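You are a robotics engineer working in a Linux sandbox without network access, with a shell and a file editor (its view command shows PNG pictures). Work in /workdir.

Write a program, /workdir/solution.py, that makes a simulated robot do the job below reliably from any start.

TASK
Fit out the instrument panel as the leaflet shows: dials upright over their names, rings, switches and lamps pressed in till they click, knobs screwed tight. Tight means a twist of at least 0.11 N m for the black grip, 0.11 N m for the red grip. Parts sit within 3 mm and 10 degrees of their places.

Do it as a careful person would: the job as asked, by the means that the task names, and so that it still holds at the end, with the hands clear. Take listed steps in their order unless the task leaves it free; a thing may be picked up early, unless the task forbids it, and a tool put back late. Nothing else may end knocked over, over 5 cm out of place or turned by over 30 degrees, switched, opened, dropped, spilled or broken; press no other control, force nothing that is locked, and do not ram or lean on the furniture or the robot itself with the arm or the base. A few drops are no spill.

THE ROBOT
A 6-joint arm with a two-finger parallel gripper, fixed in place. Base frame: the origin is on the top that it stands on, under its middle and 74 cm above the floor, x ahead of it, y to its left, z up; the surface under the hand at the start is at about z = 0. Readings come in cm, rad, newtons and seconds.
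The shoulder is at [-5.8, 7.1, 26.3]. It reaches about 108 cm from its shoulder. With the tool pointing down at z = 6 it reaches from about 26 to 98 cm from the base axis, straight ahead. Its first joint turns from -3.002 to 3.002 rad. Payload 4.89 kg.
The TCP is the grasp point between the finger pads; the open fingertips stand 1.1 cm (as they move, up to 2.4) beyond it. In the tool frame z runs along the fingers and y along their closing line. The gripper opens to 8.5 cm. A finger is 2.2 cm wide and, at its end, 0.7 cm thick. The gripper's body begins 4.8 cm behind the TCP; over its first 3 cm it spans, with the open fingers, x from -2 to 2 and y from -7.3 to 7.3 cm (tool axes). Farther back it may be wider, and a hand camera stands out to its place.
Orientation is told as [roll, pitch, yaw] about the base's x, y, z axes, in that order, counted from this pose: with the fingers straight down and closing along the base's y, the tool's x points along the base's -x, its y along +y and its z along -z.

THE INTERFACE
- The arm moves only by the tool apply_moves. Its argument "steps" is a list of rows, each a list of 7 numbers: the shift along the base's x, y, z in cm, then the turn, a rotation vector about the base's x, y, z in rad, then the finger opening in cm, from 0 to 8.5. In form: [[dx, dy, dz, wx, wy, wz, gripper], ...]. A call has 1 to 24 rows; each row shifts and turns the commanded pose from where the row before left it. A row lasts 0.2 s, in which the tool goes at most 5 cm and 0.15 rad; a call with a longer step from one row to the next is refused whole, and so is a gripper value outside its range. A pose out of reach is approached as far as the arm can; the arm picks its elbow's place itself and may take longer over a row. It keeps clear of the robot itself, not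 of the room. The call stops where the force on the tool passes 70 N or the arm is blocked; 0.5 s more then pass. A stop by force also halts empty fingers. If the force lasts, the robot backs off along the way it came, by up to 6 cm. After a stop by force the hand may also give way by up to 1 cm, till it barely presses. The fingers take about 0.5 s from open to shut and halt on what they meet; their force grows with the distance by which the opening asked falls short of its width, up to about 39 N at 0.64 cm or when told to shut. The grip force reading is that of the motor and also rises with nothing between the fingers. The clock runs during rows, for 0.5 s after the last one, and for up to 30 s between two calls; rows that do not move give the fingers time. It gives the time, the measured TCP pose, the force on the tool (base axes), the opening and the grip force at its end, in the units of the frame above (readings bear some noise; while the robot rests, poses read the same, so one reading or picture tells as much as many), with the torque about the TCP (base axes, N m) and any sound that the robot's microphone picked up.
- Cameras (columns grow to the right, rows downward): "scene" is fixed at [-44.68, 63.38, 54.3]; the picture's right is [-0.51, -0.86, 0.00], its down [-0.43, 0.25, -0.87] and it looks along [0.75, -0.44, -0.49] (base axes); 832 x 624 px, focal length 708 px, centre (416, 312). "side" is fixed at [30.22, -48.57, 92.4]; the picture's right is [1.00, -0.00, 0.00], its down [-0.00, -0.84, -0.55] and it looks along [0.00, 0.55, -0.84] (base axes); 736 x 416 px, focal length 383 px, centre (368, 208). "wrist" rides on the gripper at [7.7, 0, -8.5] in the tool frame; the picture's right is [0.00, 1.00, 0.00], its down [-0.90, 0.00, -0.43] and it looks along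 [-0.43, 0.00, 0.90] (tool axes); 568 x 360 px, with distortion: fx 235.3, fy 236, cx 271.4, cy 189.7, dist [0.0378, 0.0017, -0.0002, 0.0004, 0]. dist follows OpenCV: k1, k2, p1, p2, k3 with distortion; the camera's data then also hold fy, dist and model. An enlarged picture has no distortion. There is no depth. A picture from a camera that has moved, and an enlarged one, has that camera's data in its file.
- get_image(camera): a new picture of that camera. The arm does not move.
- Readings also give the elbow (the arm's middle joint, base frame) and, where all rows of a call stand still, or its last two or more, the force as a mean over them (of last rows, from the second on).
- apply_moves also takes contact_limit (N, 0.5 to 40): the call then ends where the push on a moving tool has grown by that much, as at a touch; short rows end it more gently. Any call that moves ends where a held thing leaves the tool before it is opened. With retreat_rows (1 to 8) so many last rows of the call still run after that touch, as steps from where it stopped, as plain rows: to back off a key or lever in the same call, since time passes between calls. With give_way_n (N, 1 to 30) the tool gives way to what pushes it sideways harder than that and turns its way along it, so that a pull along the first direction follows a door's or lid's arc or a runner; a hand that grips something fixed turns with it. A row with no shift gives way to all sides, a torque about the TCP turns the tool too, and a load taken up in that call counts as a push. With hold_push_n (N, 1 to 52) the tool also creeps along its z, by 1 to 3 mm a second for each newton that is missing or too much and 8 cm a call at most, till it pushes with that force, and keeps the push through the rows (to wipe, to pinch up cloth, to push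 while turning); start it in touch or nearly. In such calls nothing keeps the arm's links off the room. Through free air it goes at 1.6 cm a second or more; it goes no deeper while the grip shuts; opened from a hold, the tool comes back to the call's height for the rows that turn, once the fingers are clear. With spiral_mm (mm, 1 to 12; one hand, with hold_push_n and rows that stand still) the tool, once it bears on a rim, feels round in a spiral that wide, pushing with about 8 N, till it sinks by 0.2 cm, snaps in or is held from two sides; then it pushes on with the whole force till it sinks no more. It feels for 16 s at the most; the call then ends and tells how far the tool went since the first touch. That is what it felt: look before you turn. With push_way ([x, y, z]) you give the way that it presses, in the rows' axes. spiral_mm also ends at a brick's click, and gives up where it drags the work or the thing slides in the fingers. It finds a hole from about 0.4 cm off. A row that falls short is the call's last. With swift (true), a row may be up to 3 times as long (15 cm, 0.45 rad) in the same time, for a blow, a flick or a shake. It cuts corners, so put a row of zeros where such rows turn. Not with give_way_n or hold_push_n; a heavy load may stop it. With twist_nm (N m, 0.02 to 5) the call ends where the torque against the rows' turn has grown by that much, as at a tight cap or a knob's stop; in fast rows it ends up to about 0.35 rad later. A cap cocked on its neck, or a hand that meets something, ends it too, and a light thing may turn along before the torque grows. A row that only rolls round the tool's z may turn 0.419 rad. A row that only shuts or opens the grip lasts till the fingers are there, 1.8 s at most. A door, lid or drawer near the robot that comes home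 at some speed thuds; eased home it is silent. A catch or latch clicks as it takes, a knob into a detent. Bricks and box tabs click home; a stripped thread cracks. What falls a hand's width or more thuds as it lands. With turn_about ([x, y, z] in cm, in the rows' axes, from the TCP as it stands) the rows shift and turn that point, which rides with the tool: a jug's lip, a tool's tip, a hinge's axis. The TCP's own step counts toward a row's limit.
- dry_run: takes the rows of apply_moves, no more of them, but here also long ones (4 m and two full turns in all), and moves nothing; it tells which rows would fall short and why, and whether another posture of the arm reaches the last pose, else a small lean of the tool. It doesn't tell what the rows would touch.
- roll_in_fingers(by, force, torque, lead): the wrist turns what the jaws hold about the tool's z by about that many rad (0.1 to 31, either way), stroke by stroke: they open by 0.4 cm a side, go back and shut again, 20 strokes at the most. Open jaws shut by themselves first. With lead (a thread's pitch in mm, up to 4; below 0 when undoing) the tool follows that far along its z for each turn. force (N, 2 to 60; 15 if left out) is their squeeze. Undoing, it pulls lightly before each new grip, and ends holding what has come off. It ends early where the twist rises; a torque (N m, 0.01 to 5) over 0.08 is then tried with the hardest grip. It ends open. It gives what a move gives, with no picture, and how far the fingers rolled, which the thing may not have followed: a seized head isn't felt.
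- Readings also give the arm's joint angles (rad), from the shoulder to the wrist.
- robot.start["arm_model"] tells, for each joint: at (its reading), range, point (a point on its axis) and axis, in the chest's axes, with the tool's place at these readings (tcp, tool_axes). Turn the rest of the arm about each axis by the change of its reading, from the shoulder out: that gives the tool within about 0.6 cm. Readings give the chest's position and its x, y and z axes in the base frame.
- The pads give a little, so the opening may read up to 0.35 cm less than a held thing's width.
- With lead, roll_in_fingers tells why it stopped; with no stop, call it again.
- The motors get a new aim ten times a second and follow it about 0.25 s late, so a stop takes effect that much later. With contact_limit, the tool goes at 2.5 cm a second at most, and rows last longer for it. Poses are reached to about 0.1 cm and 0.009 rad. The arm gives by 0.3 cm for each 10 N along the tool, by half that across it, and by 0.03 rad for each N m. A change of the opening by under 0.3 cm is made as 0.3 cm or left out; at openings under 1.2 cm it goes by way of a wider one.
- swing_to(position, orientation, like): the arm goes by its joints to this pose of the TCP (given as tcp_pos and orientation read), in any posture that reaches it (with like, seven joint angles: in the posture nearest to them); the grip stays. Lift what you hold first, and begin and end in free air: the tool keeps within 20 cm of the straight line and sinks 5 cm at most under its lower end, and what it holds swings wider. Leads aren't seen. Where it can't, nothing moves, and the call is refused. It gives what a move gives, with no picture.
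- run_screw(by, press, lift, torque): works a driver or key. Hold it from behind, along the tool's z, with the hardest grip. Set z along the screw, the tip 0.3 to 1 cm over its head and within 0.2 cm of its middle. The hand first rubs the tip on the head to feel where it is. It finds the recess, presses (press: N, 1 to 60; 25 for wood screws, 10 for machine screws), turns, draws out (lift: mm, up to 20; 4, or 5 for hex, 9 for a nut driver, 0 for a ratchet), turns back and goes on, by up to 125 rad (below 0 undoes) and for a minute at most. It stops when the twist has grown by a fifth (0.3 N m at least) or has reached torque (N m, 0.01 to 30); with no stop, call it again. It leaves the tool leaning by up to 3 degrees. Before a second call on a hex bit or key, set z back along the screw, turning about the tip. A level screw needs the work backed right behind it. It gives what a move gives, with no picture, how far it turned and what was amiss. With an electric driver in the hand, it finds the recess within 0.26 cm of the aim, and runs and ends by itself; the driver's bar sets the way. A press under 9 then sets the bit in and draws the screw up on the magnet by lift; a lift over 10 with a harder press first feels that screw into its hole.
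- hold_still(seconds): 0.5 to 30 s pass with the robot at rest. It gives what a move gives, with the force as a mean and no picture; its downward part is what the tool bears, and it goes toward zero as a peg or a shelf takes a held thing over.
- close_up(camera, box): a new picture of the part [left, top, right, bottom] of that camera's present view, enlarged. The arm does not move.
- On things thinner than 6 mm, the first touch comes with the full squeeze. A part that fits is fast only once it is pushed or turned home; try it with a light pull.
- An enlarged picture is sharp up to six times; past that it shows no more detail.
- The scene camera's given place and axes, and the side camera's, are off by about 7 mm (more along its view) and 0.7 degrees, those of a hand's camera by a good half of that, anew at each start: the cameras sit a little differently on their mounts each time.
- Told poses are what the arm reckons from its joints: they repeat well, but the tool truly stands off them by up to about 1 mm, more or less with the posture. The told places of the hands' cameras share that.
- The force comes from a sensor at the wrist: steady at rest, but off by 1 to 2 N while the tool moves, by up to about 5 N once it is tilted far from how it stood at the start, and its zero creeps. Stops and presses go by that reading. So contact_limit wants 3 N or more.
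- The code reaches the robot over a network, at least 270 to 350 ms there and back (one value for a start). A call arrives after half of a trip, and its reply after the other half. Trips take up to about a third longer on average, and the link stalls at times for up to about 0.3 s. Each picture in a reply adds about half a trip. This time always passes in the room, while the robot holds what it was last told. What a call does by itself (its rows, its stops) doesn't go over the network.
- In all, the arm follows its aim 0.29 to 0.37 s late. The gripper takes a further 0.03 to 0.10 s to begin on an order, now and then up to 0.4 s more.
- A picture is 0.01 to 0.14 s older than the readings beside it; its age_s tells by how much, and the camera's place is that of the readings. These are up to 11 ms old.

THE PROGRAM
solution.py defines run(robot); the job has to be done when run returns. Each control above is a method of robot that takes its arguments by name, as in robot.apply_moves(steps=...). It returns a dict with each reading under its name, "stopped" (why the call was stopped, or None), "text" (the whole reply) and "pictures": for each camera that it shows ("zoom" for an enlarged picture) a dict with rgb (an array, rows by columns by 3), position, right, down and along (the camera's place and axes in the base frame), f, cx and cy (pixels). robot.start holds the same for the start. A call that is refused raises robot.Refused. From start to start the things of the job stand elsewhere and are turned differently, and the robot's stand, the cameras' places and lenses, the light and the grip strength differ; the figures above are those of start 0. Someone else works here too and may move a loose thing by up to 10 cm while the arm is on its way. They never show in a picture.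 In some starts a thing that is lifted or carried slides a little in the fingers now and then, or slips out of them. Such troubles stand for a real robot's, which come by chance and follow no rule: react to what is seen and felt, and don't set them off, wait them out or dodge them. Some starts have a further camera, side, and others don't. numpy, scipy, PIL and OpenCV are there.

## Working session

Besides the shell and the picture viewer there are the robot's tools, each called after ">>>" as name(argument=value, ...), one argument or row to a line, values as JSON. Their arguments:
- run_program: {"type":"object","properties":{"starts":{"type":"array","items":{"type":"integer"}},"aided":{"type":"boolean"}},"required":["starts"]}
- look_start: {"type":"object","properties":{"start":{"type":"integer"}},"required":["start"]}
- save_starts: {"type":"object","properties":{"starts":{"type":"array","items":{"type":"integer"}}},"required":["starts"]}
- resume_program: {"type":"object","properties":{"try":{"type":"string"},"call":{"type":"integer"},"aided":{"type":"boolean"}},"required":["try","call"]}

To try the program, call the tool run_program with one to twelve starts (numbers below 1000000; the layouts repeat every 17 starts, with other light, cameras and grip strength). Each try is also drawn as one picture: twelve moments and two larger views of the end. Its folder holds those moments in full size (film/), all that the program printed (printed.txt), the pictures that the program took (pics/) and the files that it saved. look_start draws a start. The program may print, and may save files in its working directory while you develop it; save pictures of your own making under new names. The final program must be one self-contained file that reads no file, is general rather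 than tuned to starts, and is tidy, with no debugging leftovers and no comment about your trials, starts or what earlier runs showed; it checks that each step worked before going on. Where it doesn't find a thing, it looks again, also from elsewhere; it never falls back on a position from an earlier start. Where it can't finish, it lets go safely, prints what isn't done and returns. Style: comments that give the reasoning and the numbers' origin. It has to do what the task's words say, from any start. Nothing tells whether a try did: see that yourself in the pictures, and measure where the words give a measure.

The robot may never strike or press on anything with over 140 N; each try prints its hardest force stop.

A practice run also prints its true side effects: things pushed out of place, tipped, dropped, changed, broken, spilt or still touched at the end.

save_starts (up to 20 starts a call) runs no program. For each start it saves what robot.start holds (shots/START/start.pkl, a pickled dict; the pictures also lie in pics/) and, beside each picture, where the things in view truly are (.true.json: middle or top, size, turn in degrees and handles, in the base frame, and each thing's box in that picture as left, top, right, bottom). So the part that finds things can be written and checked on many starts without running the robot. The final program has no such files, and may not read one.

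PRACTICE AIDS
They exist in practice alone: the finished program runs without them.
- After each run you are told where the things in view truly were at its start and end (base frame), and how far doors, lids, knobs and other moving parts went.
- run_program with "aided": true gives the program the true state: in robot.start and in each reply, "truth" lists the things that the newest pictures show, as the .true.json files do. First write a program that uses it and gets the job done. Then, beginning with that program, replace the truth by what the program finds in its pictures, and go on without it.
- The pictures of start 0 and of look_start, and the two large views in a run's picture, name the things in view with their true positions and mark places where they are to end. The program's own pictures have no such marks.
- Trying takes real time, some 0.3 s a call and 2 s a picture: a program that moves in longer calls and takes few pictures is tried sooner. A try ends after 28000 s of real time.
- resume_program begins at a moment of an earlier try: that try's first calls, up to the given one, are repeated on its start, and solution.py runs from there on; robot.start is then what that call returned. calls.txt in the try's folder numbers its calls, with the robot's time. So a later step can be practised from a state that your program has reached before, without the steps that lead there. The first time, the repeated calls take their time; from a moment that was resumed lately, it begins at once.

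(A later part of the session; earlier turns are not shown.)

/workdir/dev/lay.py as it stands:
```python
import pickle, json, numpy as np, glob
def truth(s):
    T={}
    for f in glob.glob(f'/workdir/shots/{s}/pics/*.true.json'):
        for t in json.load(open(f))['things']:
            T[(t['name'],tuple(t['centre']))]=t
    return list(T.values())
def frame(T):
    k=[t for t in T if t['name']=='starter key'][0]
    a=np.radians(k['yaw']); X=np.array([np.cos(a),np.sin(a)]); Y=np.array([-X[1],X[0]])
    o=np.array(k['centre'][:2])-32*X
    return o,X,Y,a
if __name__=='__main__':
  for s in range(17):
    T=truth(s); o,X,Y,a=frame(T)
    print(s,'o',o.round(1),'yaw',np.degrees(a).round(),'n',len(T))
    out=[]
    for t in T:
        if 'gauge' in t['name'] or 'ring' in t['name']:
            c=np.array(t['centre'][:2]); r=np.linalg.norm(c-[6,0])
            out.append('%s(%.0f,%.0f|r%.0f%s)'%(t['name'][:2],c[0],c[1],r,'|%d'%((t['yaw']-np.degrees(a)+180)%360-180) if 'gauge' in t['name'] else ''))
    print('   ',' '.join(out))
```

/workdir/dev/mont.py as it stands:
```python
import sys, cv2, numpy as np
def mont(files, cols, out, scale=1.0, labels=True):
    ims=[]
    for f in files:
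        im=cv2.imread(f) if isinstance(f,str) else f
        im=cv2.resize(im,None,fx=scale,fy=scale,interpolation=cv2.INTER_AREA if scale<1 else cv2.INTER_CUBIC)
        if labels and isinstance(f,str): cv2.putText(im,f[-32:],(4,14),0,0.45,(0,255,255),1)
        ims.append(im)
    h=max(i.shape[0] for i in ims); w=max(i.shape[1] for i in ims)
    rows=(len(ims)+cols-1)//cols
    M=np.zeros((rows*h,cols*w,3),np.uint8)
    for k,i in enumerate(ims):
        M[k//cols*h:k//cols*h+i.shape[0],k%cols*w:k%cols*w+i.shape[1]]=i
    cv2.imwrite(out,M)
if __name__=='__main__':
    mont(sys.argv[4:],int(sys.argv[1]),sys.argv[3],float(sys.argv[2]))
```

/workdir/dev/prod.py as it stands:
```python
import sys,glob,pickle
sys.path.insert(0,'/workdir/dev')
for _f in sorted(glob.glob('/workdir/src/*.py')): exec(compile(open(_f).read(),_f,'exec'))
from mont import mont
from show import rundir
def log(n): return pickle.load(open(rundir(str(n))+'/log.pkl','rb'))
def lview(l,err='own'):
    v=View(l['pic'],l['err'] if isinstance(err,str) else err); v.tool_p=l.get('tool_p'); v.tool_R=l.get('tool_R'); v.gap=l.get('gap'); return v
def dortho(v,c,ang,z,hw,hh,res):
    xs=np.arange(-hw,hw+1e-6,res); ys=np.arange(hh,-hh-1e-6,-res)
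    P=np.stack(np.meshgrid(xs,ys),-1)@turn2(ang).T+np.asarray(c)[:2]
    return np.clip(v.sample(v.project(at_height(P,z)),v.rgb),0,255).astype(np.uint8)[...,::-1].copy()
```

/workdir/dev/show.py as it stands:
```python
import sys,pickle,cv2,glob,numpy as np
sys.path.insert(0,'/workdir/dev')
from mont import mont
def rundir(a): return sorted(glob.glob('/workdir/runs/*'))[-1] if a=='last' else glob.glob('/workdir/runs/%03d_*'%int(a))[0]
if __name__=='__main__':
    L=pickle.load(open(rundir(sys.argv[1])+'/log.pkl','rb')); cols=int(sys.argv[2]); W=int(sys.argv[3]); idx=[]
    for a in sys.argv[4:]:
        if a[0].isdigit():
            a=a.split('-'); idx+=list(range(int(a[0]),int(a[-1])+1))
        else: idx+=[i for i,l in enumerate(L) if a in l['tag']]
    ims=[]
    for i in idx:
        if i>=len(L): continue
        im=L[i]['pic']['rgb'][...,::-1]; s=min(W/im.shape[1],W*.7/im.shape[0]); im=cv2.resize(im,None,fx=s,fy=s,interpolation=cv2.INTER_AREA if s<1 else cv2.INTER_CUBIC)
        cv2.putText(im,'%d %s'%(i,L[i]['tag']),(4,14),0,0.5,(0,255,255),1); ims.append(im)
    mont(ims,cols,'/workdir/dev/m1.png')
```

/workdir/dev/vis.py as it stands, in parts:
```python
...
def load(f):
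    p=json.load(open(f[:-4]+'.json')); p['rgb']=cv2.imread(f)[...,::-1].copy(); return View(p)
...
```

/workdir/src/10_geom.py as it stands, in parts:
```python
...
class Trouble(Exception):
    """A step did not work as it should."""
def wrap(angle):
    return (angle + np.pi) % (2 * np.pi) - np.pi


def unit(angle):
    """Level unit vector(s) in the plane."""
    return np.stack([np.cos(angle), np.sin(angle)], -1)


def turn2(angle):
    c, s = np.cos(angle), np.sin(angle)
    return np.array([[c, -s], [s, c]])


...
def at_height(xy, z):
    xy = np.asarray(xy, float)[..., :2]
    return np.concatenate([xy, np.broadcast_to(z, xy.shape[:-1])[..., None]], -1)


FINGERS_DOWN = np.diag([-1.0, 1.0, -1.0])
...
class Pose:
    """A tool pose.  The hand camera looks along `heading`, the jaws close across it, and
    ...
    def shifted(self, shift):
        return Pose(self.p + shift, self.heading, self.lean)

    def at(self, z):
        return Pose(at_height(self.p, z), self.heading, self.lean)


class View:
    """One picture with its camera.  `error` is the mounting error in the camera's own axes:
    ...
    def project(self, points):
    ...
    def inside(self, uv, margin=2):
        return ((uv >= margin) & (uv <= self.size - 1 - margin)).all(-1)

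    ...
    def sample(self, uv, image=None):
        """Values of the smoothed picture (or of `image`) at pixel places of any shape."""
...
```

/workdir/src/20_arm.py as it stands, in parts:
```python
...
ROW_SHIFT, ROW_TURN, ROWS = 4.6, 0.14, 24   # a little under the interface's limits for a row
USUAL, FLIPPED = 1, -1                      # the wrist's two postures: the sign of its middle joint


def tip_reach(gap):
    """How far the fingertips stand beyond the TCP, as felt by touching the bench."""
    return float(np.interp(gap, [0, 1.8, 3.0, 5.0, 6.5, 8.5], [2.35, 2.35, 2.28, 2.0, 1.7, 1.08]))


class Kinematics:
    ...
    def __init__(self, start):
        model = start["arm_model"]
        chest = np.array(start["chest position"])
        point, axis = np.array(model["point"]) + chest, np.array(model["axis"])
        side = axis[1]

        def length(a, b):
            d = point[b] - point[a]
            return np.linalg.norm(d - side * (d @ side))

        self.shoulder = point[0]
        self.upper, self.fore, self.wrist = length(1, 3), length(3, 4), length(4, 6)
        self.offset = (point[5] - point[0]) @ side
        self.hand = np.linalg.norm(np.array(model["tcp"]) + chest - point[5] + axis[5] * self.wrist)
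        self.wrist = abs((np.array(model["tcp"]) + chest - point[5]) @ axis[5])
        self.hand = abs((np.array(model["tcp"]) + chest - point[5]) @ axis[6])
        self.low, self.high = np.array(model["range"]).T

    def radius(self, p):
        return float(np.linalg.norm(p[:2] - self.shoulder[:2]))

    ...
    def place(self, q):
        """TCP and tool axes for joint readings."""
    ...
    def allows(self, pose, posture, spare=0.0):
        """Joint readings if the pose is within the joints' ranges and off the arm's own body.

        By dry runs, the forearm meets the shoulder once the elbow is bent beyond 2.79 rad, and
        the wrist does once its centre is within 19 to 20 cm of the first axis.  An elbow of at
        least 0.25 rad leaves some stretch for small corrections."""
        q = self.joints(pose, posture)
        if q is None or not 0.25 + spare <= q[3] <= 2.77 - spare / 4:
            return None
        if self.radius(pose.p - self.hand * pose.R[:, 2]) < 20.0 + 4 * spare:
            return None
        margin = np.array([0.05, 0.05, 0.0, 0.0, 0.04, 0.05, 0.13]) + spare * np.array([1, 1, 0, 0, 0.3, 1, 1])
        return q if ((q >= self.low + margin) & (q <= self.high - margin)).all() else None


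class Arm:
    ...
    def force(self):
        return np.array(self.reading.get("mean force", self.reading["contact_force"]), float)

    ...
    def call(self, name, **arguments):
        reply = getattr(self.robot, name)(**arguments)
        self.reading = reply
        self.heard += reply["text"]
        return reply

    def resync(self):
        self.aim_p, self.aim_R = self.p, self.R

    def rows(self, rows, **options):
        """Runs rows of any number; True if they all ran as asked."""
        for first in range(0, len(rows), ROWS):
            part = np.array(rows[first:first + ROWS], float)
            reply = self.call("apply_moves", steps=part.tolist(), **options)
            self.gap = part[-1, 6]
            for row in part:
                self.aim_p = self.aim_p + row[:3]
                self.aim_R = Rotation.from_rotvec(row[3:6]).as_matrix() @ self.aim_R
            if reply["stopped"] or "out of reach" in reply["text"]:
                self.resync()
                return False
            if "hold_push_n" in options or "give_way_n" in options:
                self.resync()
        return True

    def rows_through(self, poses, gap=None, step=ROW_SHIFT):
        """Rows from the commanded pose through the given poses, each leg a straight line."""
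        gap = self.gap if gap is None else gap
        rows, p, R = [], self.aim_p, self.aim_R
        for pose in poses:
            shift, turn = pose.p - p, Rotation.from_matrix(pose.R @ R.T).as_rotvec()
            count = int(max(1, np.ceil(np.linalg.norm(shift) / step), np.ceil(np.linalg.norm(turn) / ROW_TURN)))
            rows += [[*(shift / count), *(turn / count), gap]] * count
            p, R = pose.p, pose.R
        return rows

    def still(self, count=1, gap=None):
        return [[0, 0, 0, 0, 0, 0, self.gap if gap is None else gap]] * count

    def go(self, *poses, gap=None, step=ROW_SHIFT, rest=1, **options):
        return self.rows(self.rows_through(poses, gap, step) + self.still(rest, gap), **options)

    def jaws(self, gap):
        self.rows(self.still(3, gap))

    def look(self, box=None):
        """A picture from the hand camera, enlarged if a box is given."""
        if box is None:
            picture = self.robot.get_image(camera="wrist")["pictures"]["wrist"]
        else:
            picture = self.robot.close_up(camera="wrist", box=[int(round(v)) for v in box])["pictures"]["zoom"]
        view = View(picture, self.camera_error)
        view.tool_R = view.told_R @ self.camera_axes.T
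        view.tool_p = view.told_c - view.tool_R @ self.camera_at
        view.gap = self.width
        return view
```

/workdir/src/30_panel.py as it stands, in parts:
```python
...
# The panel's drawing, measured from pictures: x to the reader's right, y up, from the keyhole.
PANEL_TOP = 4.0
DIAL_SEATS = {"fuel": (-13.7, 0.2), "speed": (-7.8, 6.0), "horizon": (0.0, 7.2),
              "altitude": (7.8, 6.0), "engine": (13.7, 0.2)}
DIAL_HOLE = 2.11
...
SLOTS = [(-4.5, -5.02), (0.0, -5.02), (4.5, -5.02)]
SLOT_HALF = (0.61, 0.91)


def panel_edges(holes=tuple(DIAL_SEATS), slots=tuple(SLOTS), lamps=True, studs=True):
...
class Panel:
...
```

```bash
cd /workdir; D=$(ls -d runs/* | tail -1); echo $D; grep -v "stops so far" $D/printed.txt | grep -A1 -E "^\[|contact_limit|hold_push|twist|Error|>>" | grep -v "^--" | cut -c1-230
```

```text
runs/010_start14
apply t 407.4 p [40.81, 30.0, 7.89] o [0.003, 0.0, -0.002] F [0.3, 0.0, 1.4] T [-0.01, 0.02, 0.03] gap 4.17 0.4 {'contact_limit': 4}
    >> stopped in row 8: the force on the tool changed by as much as was asked
apply t 409.6 p [40.84, 30.02, 7.84] o [0.002, 0.0, -0.002] F [-2.58, -0.84, 12.88] T [-0.15, 0.1, 0.03] gap 4.25 2.5 {'hold_push_n': 15}
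apply t 412.5 p [40.8, 29.99, 7.76] o [0.002, -0.002, 0.0] F [-4.17, -1.28, 23.23] T [0.07, 0.14, 0.02] gap 4.13 0.0 {'hold_push_n': 25}
    >> heard: snap
apply t 413.9 p [40.79, 30.01, 11.93] o [0.0, 0.0, -0.002] F [0.4, 0.2, -0.5] T [-0.03, 0.06, 0.01] gap 4.29 0.1 
    >> stopped in row 3: the held thing left the tool; the commanded pose is now the measured one
apply t 415.4 p [40.8, 30.02, 11.95] o [0.0, 0.001, -0.002] F [0.64, 0.33, -0.43] T [-0.03, 0.09, 0.01] gap 4.29 0.1 
apply t 422.3 p [28.0, 19.51, 8.27] o [-0.002, 0.002, -0.012] F [0.8, 0.6, 1.1] T [-0.06, 0.09, -0.16] gap 2.65 38.6 {'twist_nm': 0.08}
    >> stopped in row 3: the torque grew by the amount asked; the commanded pose is now the measured one
apply t 423.9 p [28.0, 19.51, 8.28] o [0.0, 0.002, -0.007] F [0.61, 0.09, 1.25] T [-0.02, 0.06, -0.01] gap 2.65 38.7 
apply t 430.5 p [28.0, 19.51, 8.27] o [0.0, 0.002, -0.016] F [-0.1, -0.4, 1.3] T [0.05, 0.08, -0.16] gap 2.65 39.0 {'twist_nm': 0.12}
    >> stopped in row 3: the torque grew by the amount asked; the commanded pose is now the measured one
apply t 432.1 p [28.0, 19.51, 8.27] o [0.0, 0.002, -0.009] F [0.49, -0.29, 1.18] T [0.02, 0.05, 0.0] gap 2.65 39.5 
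apply t 438.7 p [28.0, 19.51, 8.27] o [0.0, 0.002, -0.023] F [-0.3, -0.1, 1.8] T [-0.01, 0.06, -0.18] gap 2.65 38.8 {'twist_nm': 0.16}
    >> stopped in row 3: the torque grew by the amount asked; the commanded pose is now the measured one
apply t 440.4 p [28.0, 19.51, 8.27] o [0.0, 0.0, -0.014] F [0.49, 0.05, 0.93] T [-0.02, 0.04, -0.03] gap 2.65 38.6 
apply t 448.3 p [27.99, 19.5, 8.3] o [0.002, 0.002, -0.115] F [0.2, 0.8, 0.0] T [-0.1, -0.02, -0.18] gap 2.65 39.2 {'twist_nm': 0.2}
    >> stopped in row 6: the torque grew by the amount asked; the commanded pose is now the measured one
apply t 449.9 p [27.99, 19.51, 8.3] o [0.002, 0.002, -0.109] F [0.03, 0.87, 0.41] T [-0.08, -0.01, -0.05] gap 2.65 39.0 
apply t 456.5 p [27.99, 19.51, 8.29] o [0.0, 0.0, -0.014] F [0.5, 0.2, 0.5] T [0.0, 0.04, -0.18] gap 2.65 39.3 {'twist_nm': 0.25}
    >> stopped in row 3: the torque grew by the amount asked; the commanded pose is now the measured one
apply t 458.1 p [27.99, 19.51, 8.29] o [-0.002, 0.002, -0.007] F [0.53, 0.45, 1.08] T [-0.09, 0.06, -0.08] gap 2.65 38.8 
apply t 464.9 p [27.98, 19.51, 8.29] o [0.002, -0.002, -0.032] F [1.5, -0.2, 1.3] T [0.04, 0.16, -0.19] gap 2.65 38.6 {'twist_nm': 0.3}
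    >> stopped in row 3: the torque grew by the amount asked; the commanded pose is now the measured one
apply t 466.5 p [27.98, 19.51, 8.29] o [-0.001, -0.002, -0.026] F [1.31, 0.36, 1.34] T [-0.04, 0.17, -0.01] gap 2.65 39.0 
apply t 473.2 p [27.99, 19.5, 8.29] o [0.003, 0.004, -0.03] F [1.0, -0.2, 1.0] T [0.03, 0.13, -0.19] gap 2.65 38.8 {'twist_nm': 0.4}
    >> stopped in row 3: the torque grew by the amount asked; the commanded pose is now the measured one
apply t 474.9 p [27.99, 19.5, 8.29] o [0.004, 0.004, -0.019] F [0.89, -0.26, 1.82] T [0.05, 0.09, -0.01] gap 2.65 38.3 
apply t 485.4 p [27.95, 19.52, 8.28] o [-0.002, 0.0, -0.431] F [0.5, -0.4, 0.4] T [0.0, 0.08, 0.54] gap 2.57 38.7 {'twist_nm': 0.5}
apply t 487.0 p [27.95, 19.53, 8.28] o [-0.003, 0.0, -0.437] F [0.69, -0.2, 0.34] T [-0.06, 0.13, 0.46] gap 2.57 38.3 
apply t 497.3 p [28.03, 19.49, 8.38] o [0.0, -0.002, -0.434] F [0.5, -1.6, 0.6] T [0.1, 0.05, 0.55] gap 2.57 38.7 {'twist_nm': 0.7}
apply t 498.9 p [28.02, 19.49, 8.38] o [0.0, -0.002, -0.44] F [0.28, -1.14, 0.94] T [0.06, 0.05, 0.36] gap 2.57 39.4 
```

```bash
cd /workdir; python3 - <<'E'
import re
s=open('src/20_arm.py').read()
s=s.replace("""        self.upper, self.fore, self.wrist = length(1, 3), length(3, 4), length(4, 6)
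        self.offset = (point[5] - point[0]) @ side
        self.hand = np.linalg.norm(np.array(model["tcp"]) + chest - point[5] + axis[5] * self.wrist)
        self.wrist = abs((np.array(model["tcp"]) + chest - point[5]) @ axis[5])
        self.hand = abs((np.array(model["tcp"]) + chest - point[5]) @ axis[6])
""","""        self.upper, self.fore = length(1, 3), length(3, 4)
        self.offset = (point[5] - point[0]) @ side
        self.wrist, self.hand = abs(axis[5:7] @ (np.array(model["tcp"]) + chest - point[5]))
""")
s=s.replace("""        margin = np.array([0.05, 0.05""","""        # Leaning back, the upper arm (radius 6.5) may meet the mast (radius 3.5) on the stand.
        back = np.linspace(0, self.upper * np.sin(q[1]), 5)[:, None, None] * unit(q[0])
        arm = self.shoulder[:2] + back + np.array([0.0, 7.0, 14.0])[:, None] * unit(q[0] + np.pi / 2)
        if np.linalg.norm(arm - MAST, axis=-1).min() < 10.5:
            return None
        margin = np.array([0.05, 0.05""")
s=s.replace("""USUAL, FLIPPED = 1, -1                      # the wrist's two postures: the sign of its middle joint
""","""USUAL, FLIPPED = 1, -1                      # the wrist's two postures: the sign of its middle joint
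MAST = (-8.0, -17.0)                        # the mast on the robot's own stand
""")
a=s.index("    def resync(self):"); b=s.index("    def rows_through(")
s=s[:a]+'''    def resync(self):
        self.aim_p, self.aim_R = self.p, self.R

    def rows(self, rows, **options):
        """Runs rows of any number; True if they all ran as asked.

        Rows count from the commanded pose, which the replies don't tell, so it is tracked here.
        Under load it lies beyond the measured one by the arm's give: 0.3 cm for 10 N along the
        tool.  A reading in free air that is off by more than the arm's accuracy resets it."""
        for first in range(0, len(rows), ROWS):
            part = np.array(rows[first:first + ROWS], float)
            before = self.aim_p
            reply = self.call("apply_moves", steps=part.tolist(), **options)
            self.gap = part[-1, 6]
            self.aim_p = self.aim_p + part[:, :3].sum(0)
            for row in part:
                self.aim_R = Rotation.from_rotvec(row[3:6]).as_matrix() @ self.aim_R
            if "on the row's line" in reply["text"] and not part[:, 3:6].any() and part[:, :3].any():
                way = (self.aim_p - before) / np.linalg.norm(self.aim_p - before)
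                self.aim_p = before + way * ((self.p - before) @ way)
            elif reply["stopped"] or "out of reach" in reply["text"]:
                self.resync()
            elif "hold_push_n" in options:
                self.aim_p = self.p - [0, 0, 0.03 * self.force[2]]
            elif np.linalg.norm(self.force) < 3 and not part[-1, :6].any():
                if np.linalg.norm(self.p - self.aim_p) > 0.16:
                    self.aim_p = self.p
                if Rotation.from_matrix(self.R @ self.aim_R.T).magnitude() > 0.016:
                    self.aim_R = self.R
            if reply["stopped"] or "out of reach" in reply["text"]:
                return False
        return True

    def in_reach(self, poses):
        """Asks the robot whether it can follow these poses, thinned out to one call's rows."""
        picks = np.unique(np.linspace(0, len(poses) - 1, min(len(poses), ROWS)).round().astype(int))
        rows, p, R = [], self.aim_p, self.aim_R
        for pose in (poses[i] for i in picks):
            rows.append([*(pose.p - p), *Rotation.from_matrix(pose.R @ R.T).as_rotvec(), self.gap])
            p, R = pose.p, pose.R
        return "fall short" not in self.robot.dry_run(steps=np.array(rows).tolist())["text"]

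'''+s[b:]
a=s.index("    def look(self")
s=s[:a]+'''    def settle(self, pose, within=0.035):
        """Goes to a pose close by, and takes out what the joints' friction leaves over."""
        self.go(pose)
        for _ in range(2):
            miss = pose.p - self.p
            if not within < np.linalg.norm(miss[:2]) < 0.5:
                break
            self.rows([[miss[0], miss[1], 0, 0, 0, 0, self.gap]] + self.still())

    def view_from(self, pose):
        """The hand camera as it would stand at a pose, without a picture."""
        right, down, along = (pose.R @ self.camera_axes).T
        picture = dict(self.robot.start["pictures"]["wrist"], position=pose.p + pose.R @ self.camera_at,
                       right=right, down=down, along=along)
        return self.hand_view(picture)

    def hand_view(self, picture):
        view = View(picture, self.camera_error)
        view.tool_R = view.told_R @ self.camera_axes.T
        view.tool_p = view.told_c - view.tool_R @ self.camera_at
        view.gap = self.width
        return view

    def look(self, around=None):
        """A picture from the hand camera; enlarged to hold the given points, if any."""
        if around is None:
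            return self.hand_view(self.robot.get_image(camera="wrist")["pictures"]["wrist"])
        whole = self.view_from(self.pose)
        uv = np.clip(whole.project(around).reshape(-1, 2), 0, whole.size)
        # The picture keeps its shape, and gains no detail past six times.
        half = whole.size * np.clip((np.ptp(uv, axis=0) / whole.size).max(), 1 / 6, 0.9) / 2
        middle = np.clip((uv.min(0) + uv.max(0)) / 2, half, whole.size - half)
        box = [int(round(v)) for v in (*(middle - half), *(middle + half))]
        return self.hand_view(self.robot.close_up(camera="wrist", box=box)["pictures"]["zoom"])
'''
open('src/20_arm.py','w').write(s)
s=open('src/30_panel.py').read()
s=s.replace("PANEL_TOP = 4.0","PANEL_TOP = 3.9")
s=s.replace("SLOT_HALF = (0.61, 0.91)\n","""SLOT_HALF = (0.61, 0.91)
PANEL_OUTLINE = np.r_[[[18.0, -7.9]], unit(np.linspace(0, np.pi, 19)) * [18.0, 11.6], [[-18.0, -7.9]]]
""")
s+='''

def level_grid(centre, half, step, angle=0.0):
    """Points of a level grid about `centre`, as rows by columns by 2, y growing with the rows."""
    nx, ny = np.round(np.broadcast_to(half, 2) / step).astype(int)
    grid = np.stack(np.meshgrid(np.arange(-nx, nx + 1), np.arange(-ny, ny + 1)), -1) * step
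    return grid @ turn2(angle).T + np.asarray(centre)[:2]


def hidden_by_hand(view, points):
    """Whether the fingers or the gripper's body stand between the hand camera and the points."""
    if not hasattr(view, "tool_R"):
        return np.zeros(points.shape[:-1], bool)
    if not hasattr(view, "hand_mask"):
        mask = np.zeros(view.rgb.shape[:2], np.uint8)
        reach, half = tip_reach(view.gap), view.gap / 2
        pad = [(x, y, z) for x in (-1.15, 1.15) for y in (half - 0.03, half + 1.45) for z in (reach + 0.05, reach - 4)]
        link = [(x, y, z) for x in (-2, 2) for y, z in ((half, reach - 3.7), (half + 3.3, reach - 4), (7, -7), (0, -7))]
        body = [(x, y, z) for x in (-2.1, 2.1) for y in (0, 4) for z in (-4.6, -7)]
        for corners in (pad, link, body):
            for side in (1, -1):
                uv = view.project(np.array(corners) * [1, side, 1] @ view.tool_R.T + view.tool_p)
                cv2.fillConvexPoly(mask, cv2.convexHull(np.clip(uv, -9e3, 9e3).round().astype(np.int32)), 255)
        view.hand_mask = mask
    return view.sample(view.project(points), view.hand_mask) > 0


def in_sight(view, points):
    ahead = (points - view.c) @ view.R[:, 2] > 1
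    return ahead & view.inside(view.project(points)) & ~hidden_by_hand(view, points)


def bench_colour(colours):
    """The bench is the commonest bright, nearly grey surface; its colour shows the light's cast."""
    colours = colours.reshape(-1, 3)
    brightest = colours.max(1)
    grey = colours[(np.ptp(colours, axis=1) < 0.3 * brightest) & (brightest > 0.6 * np.percentile(brightest, 90))]
    return np.median(grey if len(grey) > 20 else colours, axis=0) + 1


def spot_panel(view, centre, half, step):
    """The best match of the panel's green shape within a square: (score up to 1, Panel)."""
    grid = level_grid(centre, half, step)
    points = at_height(grid, PANEL_TOP)
    seen = in_sight(view, points)
    if seen.sum() < 100:
        return 0.0, None
    colours = view.sample(view.project(points))
    logs = np.log((colours + 4) / bench_colour(colours[seen]))
    # Against the bench the paint is less than 0.7 as bright and some 15 % greener.
    green = np.clip((logs[..., 1] - (logs[..., 0] + logs[..., 2]) / 2 - 0.04) / 0.06, 0, 1) * (logs[..., 1] < -0.3)
    evidence = ((2 * green - 1) * seen).astype(np.float32)
    best = (0.0, None)
    for angle in np.arange(0, 2 * np.pi, np.radians(4)):
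        local = level_grid((0, 0), 23.0, step) @ turn2(angle)
        outside = prism(PANEL_OUTLINE, -1, 1).distance(at_height(local, 0.0))
        paint = outside < 0
        for seat in DIAL_SEATS.values():
            paint &= np.linalg.norm(local - seat, axis=-1) > DIAL_HOLE
        bare = ~paint & (outside < 2.5)
        kernel = (paint / paint.sum() - bare / bare.sum()) / 2
        score = cv2.filter2D(evidence, -1, kernel.astype(np.float32), borderType=cv2.BORDER_CONSTANT)
        if score.max() > best[0]:
            best = (float(score.max()), Panel(grid[np.unravel_index(score.argmax(), score.shape)], angle))
    return best
'''
open('src/30_panel.py','w').write(s)
E
cat > src/25_room.py <<'E'


# ---------------------------------------------------------------------------------------------
# Keeping clear of things
# ---------------------------------------------------------------------------------------------

class Solid:
    """A convex body, as the planes that bound it."""

    def __init__(self, normals, offsets):
        size = np.linalg.norm(normals, axis=1)
        self.normals, self.offsets = np.array(normals) / size[:, None], np.array(offsets) / size

    def distance(self, points):
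        """Never more than the true distance; below zero inside."""
        return (points @ self.normals.T - self.offsets).max(-1)

    def hides(self, eye, points):
        """Whether the body cuts the lines from the eye to the points."""
        start, slope = self.normals @ eye - self.offsets, (points - eye) @ self.normals.T
        crossing = -start / np.where(abs(slope) < 1e-9, 1e-9, slope)
        enter = np.where(slope < 0, crossing, 0.0).max(-1)
        return enter < np.where(slope >= 0, crossing, 0.995).min(-1)


def prism(outline, bottom, top):
    """An upright body over a convex outline that runs anticlockwise."""
    outline = np.asarray(outline, float)
    sides = np.roll(outline, -1, 0) - outline
    normals = np.c_[sides[:, 1], -sides[:, 0]]
    return Solid(np.r_[at_height(normals, 0.0), [[0, 0, 1], [0, 0, -1]]], np.r_[(normals * outline).sum(1), top, -bottom])


def post(centre, radius, bottom, top):
    return prism(np.asarray(centre)[:2] + radius / np.cos(np.pi / 12) * unit(np.arange(12) * np.pi / 6), bottom, top)


def block(centre, angle, half, bottom, top):
    corners = np.array([[1, -1], [1, 1], [-1, 1], [-1, -1]]) * half
    return prism(np.asarray(centre)[:2] + corners @ turn2(angle).T, bottom, top)


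# The robot's own stand, measured from pictures: a plate that overhangs the bench, its round
# foot, and the arm's base on it.
STAND = [block((2.25, -4.75), 0.0, (13.9, 16.9), 6.8, 10.1), post((0, 0), 12.0, -1, 7), post((6, 0), 7.6, 10, 33)]


def hand_points(gap):
    """Points on the hand's skin in the tool frame, from its data and from side pictures."""
    reach, half = tip_reach(gap), gap / 2
    sections = [(half, reach), (half + 0.7, reach)]
    sections += [(y, reach - back) for y in (half, half + 1.35) for back in (0.65, 1.7, 2.8, 3.9)]
    points = [(x, y, z) for x in (-1.1, 0, 1.1) for y, z in sections]
    points += [(x, y, z) for x in (-1.4, 1.4) for y, z in ((half + 3.2, reach - 5), (half / 2 + 5, -6.5), (6.8, -9.5))]
    points += [(x, y, z) for x in (-2, 2) for y in (0, 3) for z in (-4.8, -7.5)]
    points += [(*(r * unit(a)), z) for r, z in ((3.8, -10.3), (3.8, -14), (4, -18), (6, -24)) for a in np.arange(5) * np.pi / 4]
    points += [(-5.3, 2, -8.5), (-5.3, 2, -12.3), (-3, 2, -8.5)]                            # the box at its back
    points += [(6.5, 1.4, -9.5), (8.8, 1.4, -8.4), (9.7, 1.4, -10.6), (7.5, 1.4, -11.7), (5, 1, -11.3)]  # the camera
    return np.r_[points, np.array(points) * [1, -1, 1]]


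def clearance(points, solids):
    return min(solid.distance(points).min() for solid in solids)


def between(start, goal, count):
    """`count` poses along the straight line, ending at the goal; headings are taken as they stand."""
    return [Pose(start.p + (goal.p - start.p) * t, start.heading + (goal.heading - start.heading) * t,
                 start.lean + (goal.lean - start.lean) * t) for t in np.arange(1, count + 1) / count]


class Mover:
    """Takes the hand, with what it holds, from place to place through free air."""

    def __init__(self, arm):
        self.arm, self.kin = arm, arm.kin
        self.solids = list(STAND)
        self.load = np.zeros((0, 3))    # points on the held thing, in the tool frame
        self.floor = 30.0               # how high to stay over whatever is not among the solids
        self.swing_bearing = 0.0

    def skin(self, poses, gap=None):
        points = np.r_[hand_points(self.arm.gap if gap is None else gap), self.load]
        return np.array([points @ pose.R.T + pose.p for pose in poses])

    def routes(self, start, goal, posture):
        """Yields lists of poses from start to goal, lowest first: up, across, down."""
        first, last = self.kin.joints(start, posture), self.kin.allows(goal, posture)
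        if first is None or last is None:
            return
        # The hand turns the way round that keeps its last joint within range.
        turn = (last[0] - first[0]) - (last[6] - first[6])
        goal = Pose(goal.p, start.heading + turn + wrap(goal.heading - start.heading - turn), goal.lean)
        hang = max(pose.p[2] - self.skin([pose])[..., 2].min() for pose in (start, goal))
        low = self.floor + hang
        count = int(max(np.linalg.norm(goal.p - start.p) / 4.2, abs(goal.heading - start.heading) / 0.135,
                        abs(goal.lean - start.lean) / 0.135)) + 1
        ends = self.skin([start, goal])
        room = min(1.2, clearance(ends, self.solids) - 0.1)
        rises = [(0, 0), (0, 2), (2, 0), (2, 2), (0, 4.5), (4.5, 0), (4.5, 4.5), (0, 8), (8, 0), (8, 8), (13, 13), (18, 18)]
        for inner in (0.0, 24.0, 31.0, 38.0):   # bow out round the arm's base if need be
            for rise in rises:
                up, over = start.at(max(start.p[2], low + rise[0])), goal.at(max(goal.p[2], low + rise[1]))
                across = between(up, over, count)
                for i, pose in enumerate(across[:-1]):
                    short = min(inner - self.kin.radius(pose.p), 3.0 * (i + 1), 3.0 * (count - 1 - i))
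                    if short > 0:
                        across[i] = pose.shifted(at_height(short * unit(self.kin.bearing(pose.p)), 0.0))
                legs = [between(a, b, int(np.ceil(abs(a.p[2] - b.p[2]) / 4.2))) if a.p[2] != b.p[2] else []
                        for a, b in ((start, up), (over, goal))]
                route = legs[0] + across + legs[1]
                joints = [self.kin.allows(pose, posture, -0.04) for pose in route]
                if any(q is None for q in joints) or abs(np.diff([first] + joints, axis=0)).max() > 1.0:
                    continue
                fine = [pose for a, b in zip([start] + route, route) for pose in between(a, b, 2)]
                if clearance(self.skin(fine), self.solids) > room:
                    yield route

    def can_reach(self, start, goal, posture):
        return next(self.routes(start, goal, posture), None) is not None

    def travel(self, goal, posture=None):
        """Moves to a pose in free air; raises Trouble if there is no way or the move was stopped."""
        if posture not in (None, self.arm.posture):
            self.swing()
        for _, route in zip(range(6), self.routes(self.arm.pose, goal, self.arm.posture)):
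            if self.arm.in_reach(route):
                if not self.arm.go(*route):
                    raise Trouble("the way was cut short")
                return
        if posture is None or not self.go_home():
            raise Trouble("no free way")
        self.travel(goal)

    def homes(self):
        """Poses in front of the arm that both postures reach."""
        for turn in (0.0, -0.35, 0.35, -0.7, 0.7):
            bearing = self.swing_bearing + turn
            yield Pose(at_height(self.kin.shoulder[:2] + 33 * unit(bearing), 19.0), bearing - 0.4 + np.pi / 2)

    def go_home(self):
        for home in self.homes():
            if self.can_reach(self.arm.pose, home, self.arm.posture):
                self.travel(home)
                return True
        return False

    def swing(self):
        """Changes the wrist's posture.  Three short hops along the straight line between the two
        sets of joint angles keep the swing on a known way, on which the hand rises."""
        posture = self.arm.posture
        points = np.r_[hand_points(self.arm.gap), self.load]
        for home in self.homes():
            first, last = self.kin.allows(home, posture), self.kin.allows(home, -posture)
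            if first is None or last is None or not self.can_reach(self.arm.pose, home, posture):
                continue
            way = [self.kin.place(first + (last - first) * t) for t in np.linspace(0, 1, 13)]
            if clearance(np.array([points @ R.T + p for p, R in way]), self.solids) < 4:
                continue
            self.travel(home)
            for hop in (4, 8, 12):
                p, R = way[hop]
                orientation = Rotation.from_matrix(R @ FINGERS_DOWN).as_euler("xyz")
                reply = self.arm.call("swing_to", position=p.tolist(), orientation=orientation.tolist(),
                                      like=(first + (last - first) * hop / 12).tolist())
                self.arm.aim_p, self.arm.aim_R = p, R
                if reply["stopped"] and "held thing" not in reply["text"]:
                    self.arm.resync()
                    raise Trouble("the wrist's swing was stopped")
            return
        raise Trouble("no room to swing the wrist")
E
cat > dev/t5.py <<'E'
from prod import *
from lay import truth, frame
import time
for s in range(17):
    d=pickle.load(open(f'shots/{s}/start.pkl','rb')); o,X,Y,a=frame(truth(s)); c=o-10*Y; out=[]
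    t=time.time()
    for cam,p in d['pictures'].items():
        sc,P=spot_panel(View(p),(35,0),100,0.8)
        out.append('%s %.2f err %.1f %.0f'%(cam,sc,np.linalg.norm(P.origin-c),np.degrees(wrap(P.angle-a))))
    print(s,out,round(time.time()-t,1))
E
python3 dev/t5.py
```

```text
0 ['scene 0.68 err 1.1 1', 'wrist 0.31 err 0.3 1', 'side 0.75 err 1.5 1'] 1.1
1 ['scene 0.70 err 2.3 2', 'wrist 0.46 err 0.4 -2', 'side 0.76 err 1.4 2'] 1.1
2 ['scene 0.67 err 1.2 -3', 'wrist 0.49 err 0.2 1', 'side 0.62 err 0.6 1'] 1.1
3 ['scene 0.65 err 1.4 0', 'wrist 0.44 err 0.3 0', 'side 0.71 err 0.5 0'] 1.0
4 ['scene 0.70 err 0.8 2', 'wrist 0.15 err 92.1 2', 'side 0.40 err 1.6 2'] 1.0
5 ['scene 0.60 err 1.2 -2', 'wrist 0.15 err 103.5 -2', 'side 0.71 err 0.4 -2'] 1.1
6 ['scene 0.69 err 1.5 -2', 'wrist 0.51 err 0.7 2', 'side 0.73 err 0.7 -2'] 1.1
7 ['scene 0.61 err 0.3 1', 'wrist 0.28 err 1.0 1', 'side 0.78 err 0.3 1'] 1.0
8 ['scene 0.72 err 0.6 1', 'wrist 0.18 err 1.0 1', 'side 0.75 err 1.4 1'] 1.1
9 ['scene 0.68 err 0.7 1', 'wrist 0.33 err 0.2 -3', 'side 0.67 err 1.1 1'] 1.1
10 ['scene 0.55 err 3.3 2', 'wrist 0.54 err 0.8 2', 'side 0.67 err 2.2 2'] 1.1
11 ['scene 0.67 err 3.6 2', 'wrist 0.76 err 0.4 2', 'side 0.74 err 0.8 2'] 1.2
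12 ['scene 0.57 err 2.7 1', 'wrist 0.43 err 0.6 1', 'side 0.67 err 1.1 1'] 1.0
13 ['scene 0.62 err 2.8 2', 'wrist 0.57 err 0.4 -2', 'side 0.71 err 0.8 2'] 1.1
14 ['scene 0.52 err 1.4 -2', 'wrist 0.57 err 0.4 -2', 'side 0.69 err 2.2 2'] 1.0
15 ['scene 0.54 err 3.0 -3', 'wrist 0.32 err 1.0 1', 'side 0.77 err 0.3 1'] 1.1
16 ['scene 0.66 err 1.8 1', 'wrist 0.64 err 0.2 1', 'side 0.73 err 0.7 1'] 1.0
```

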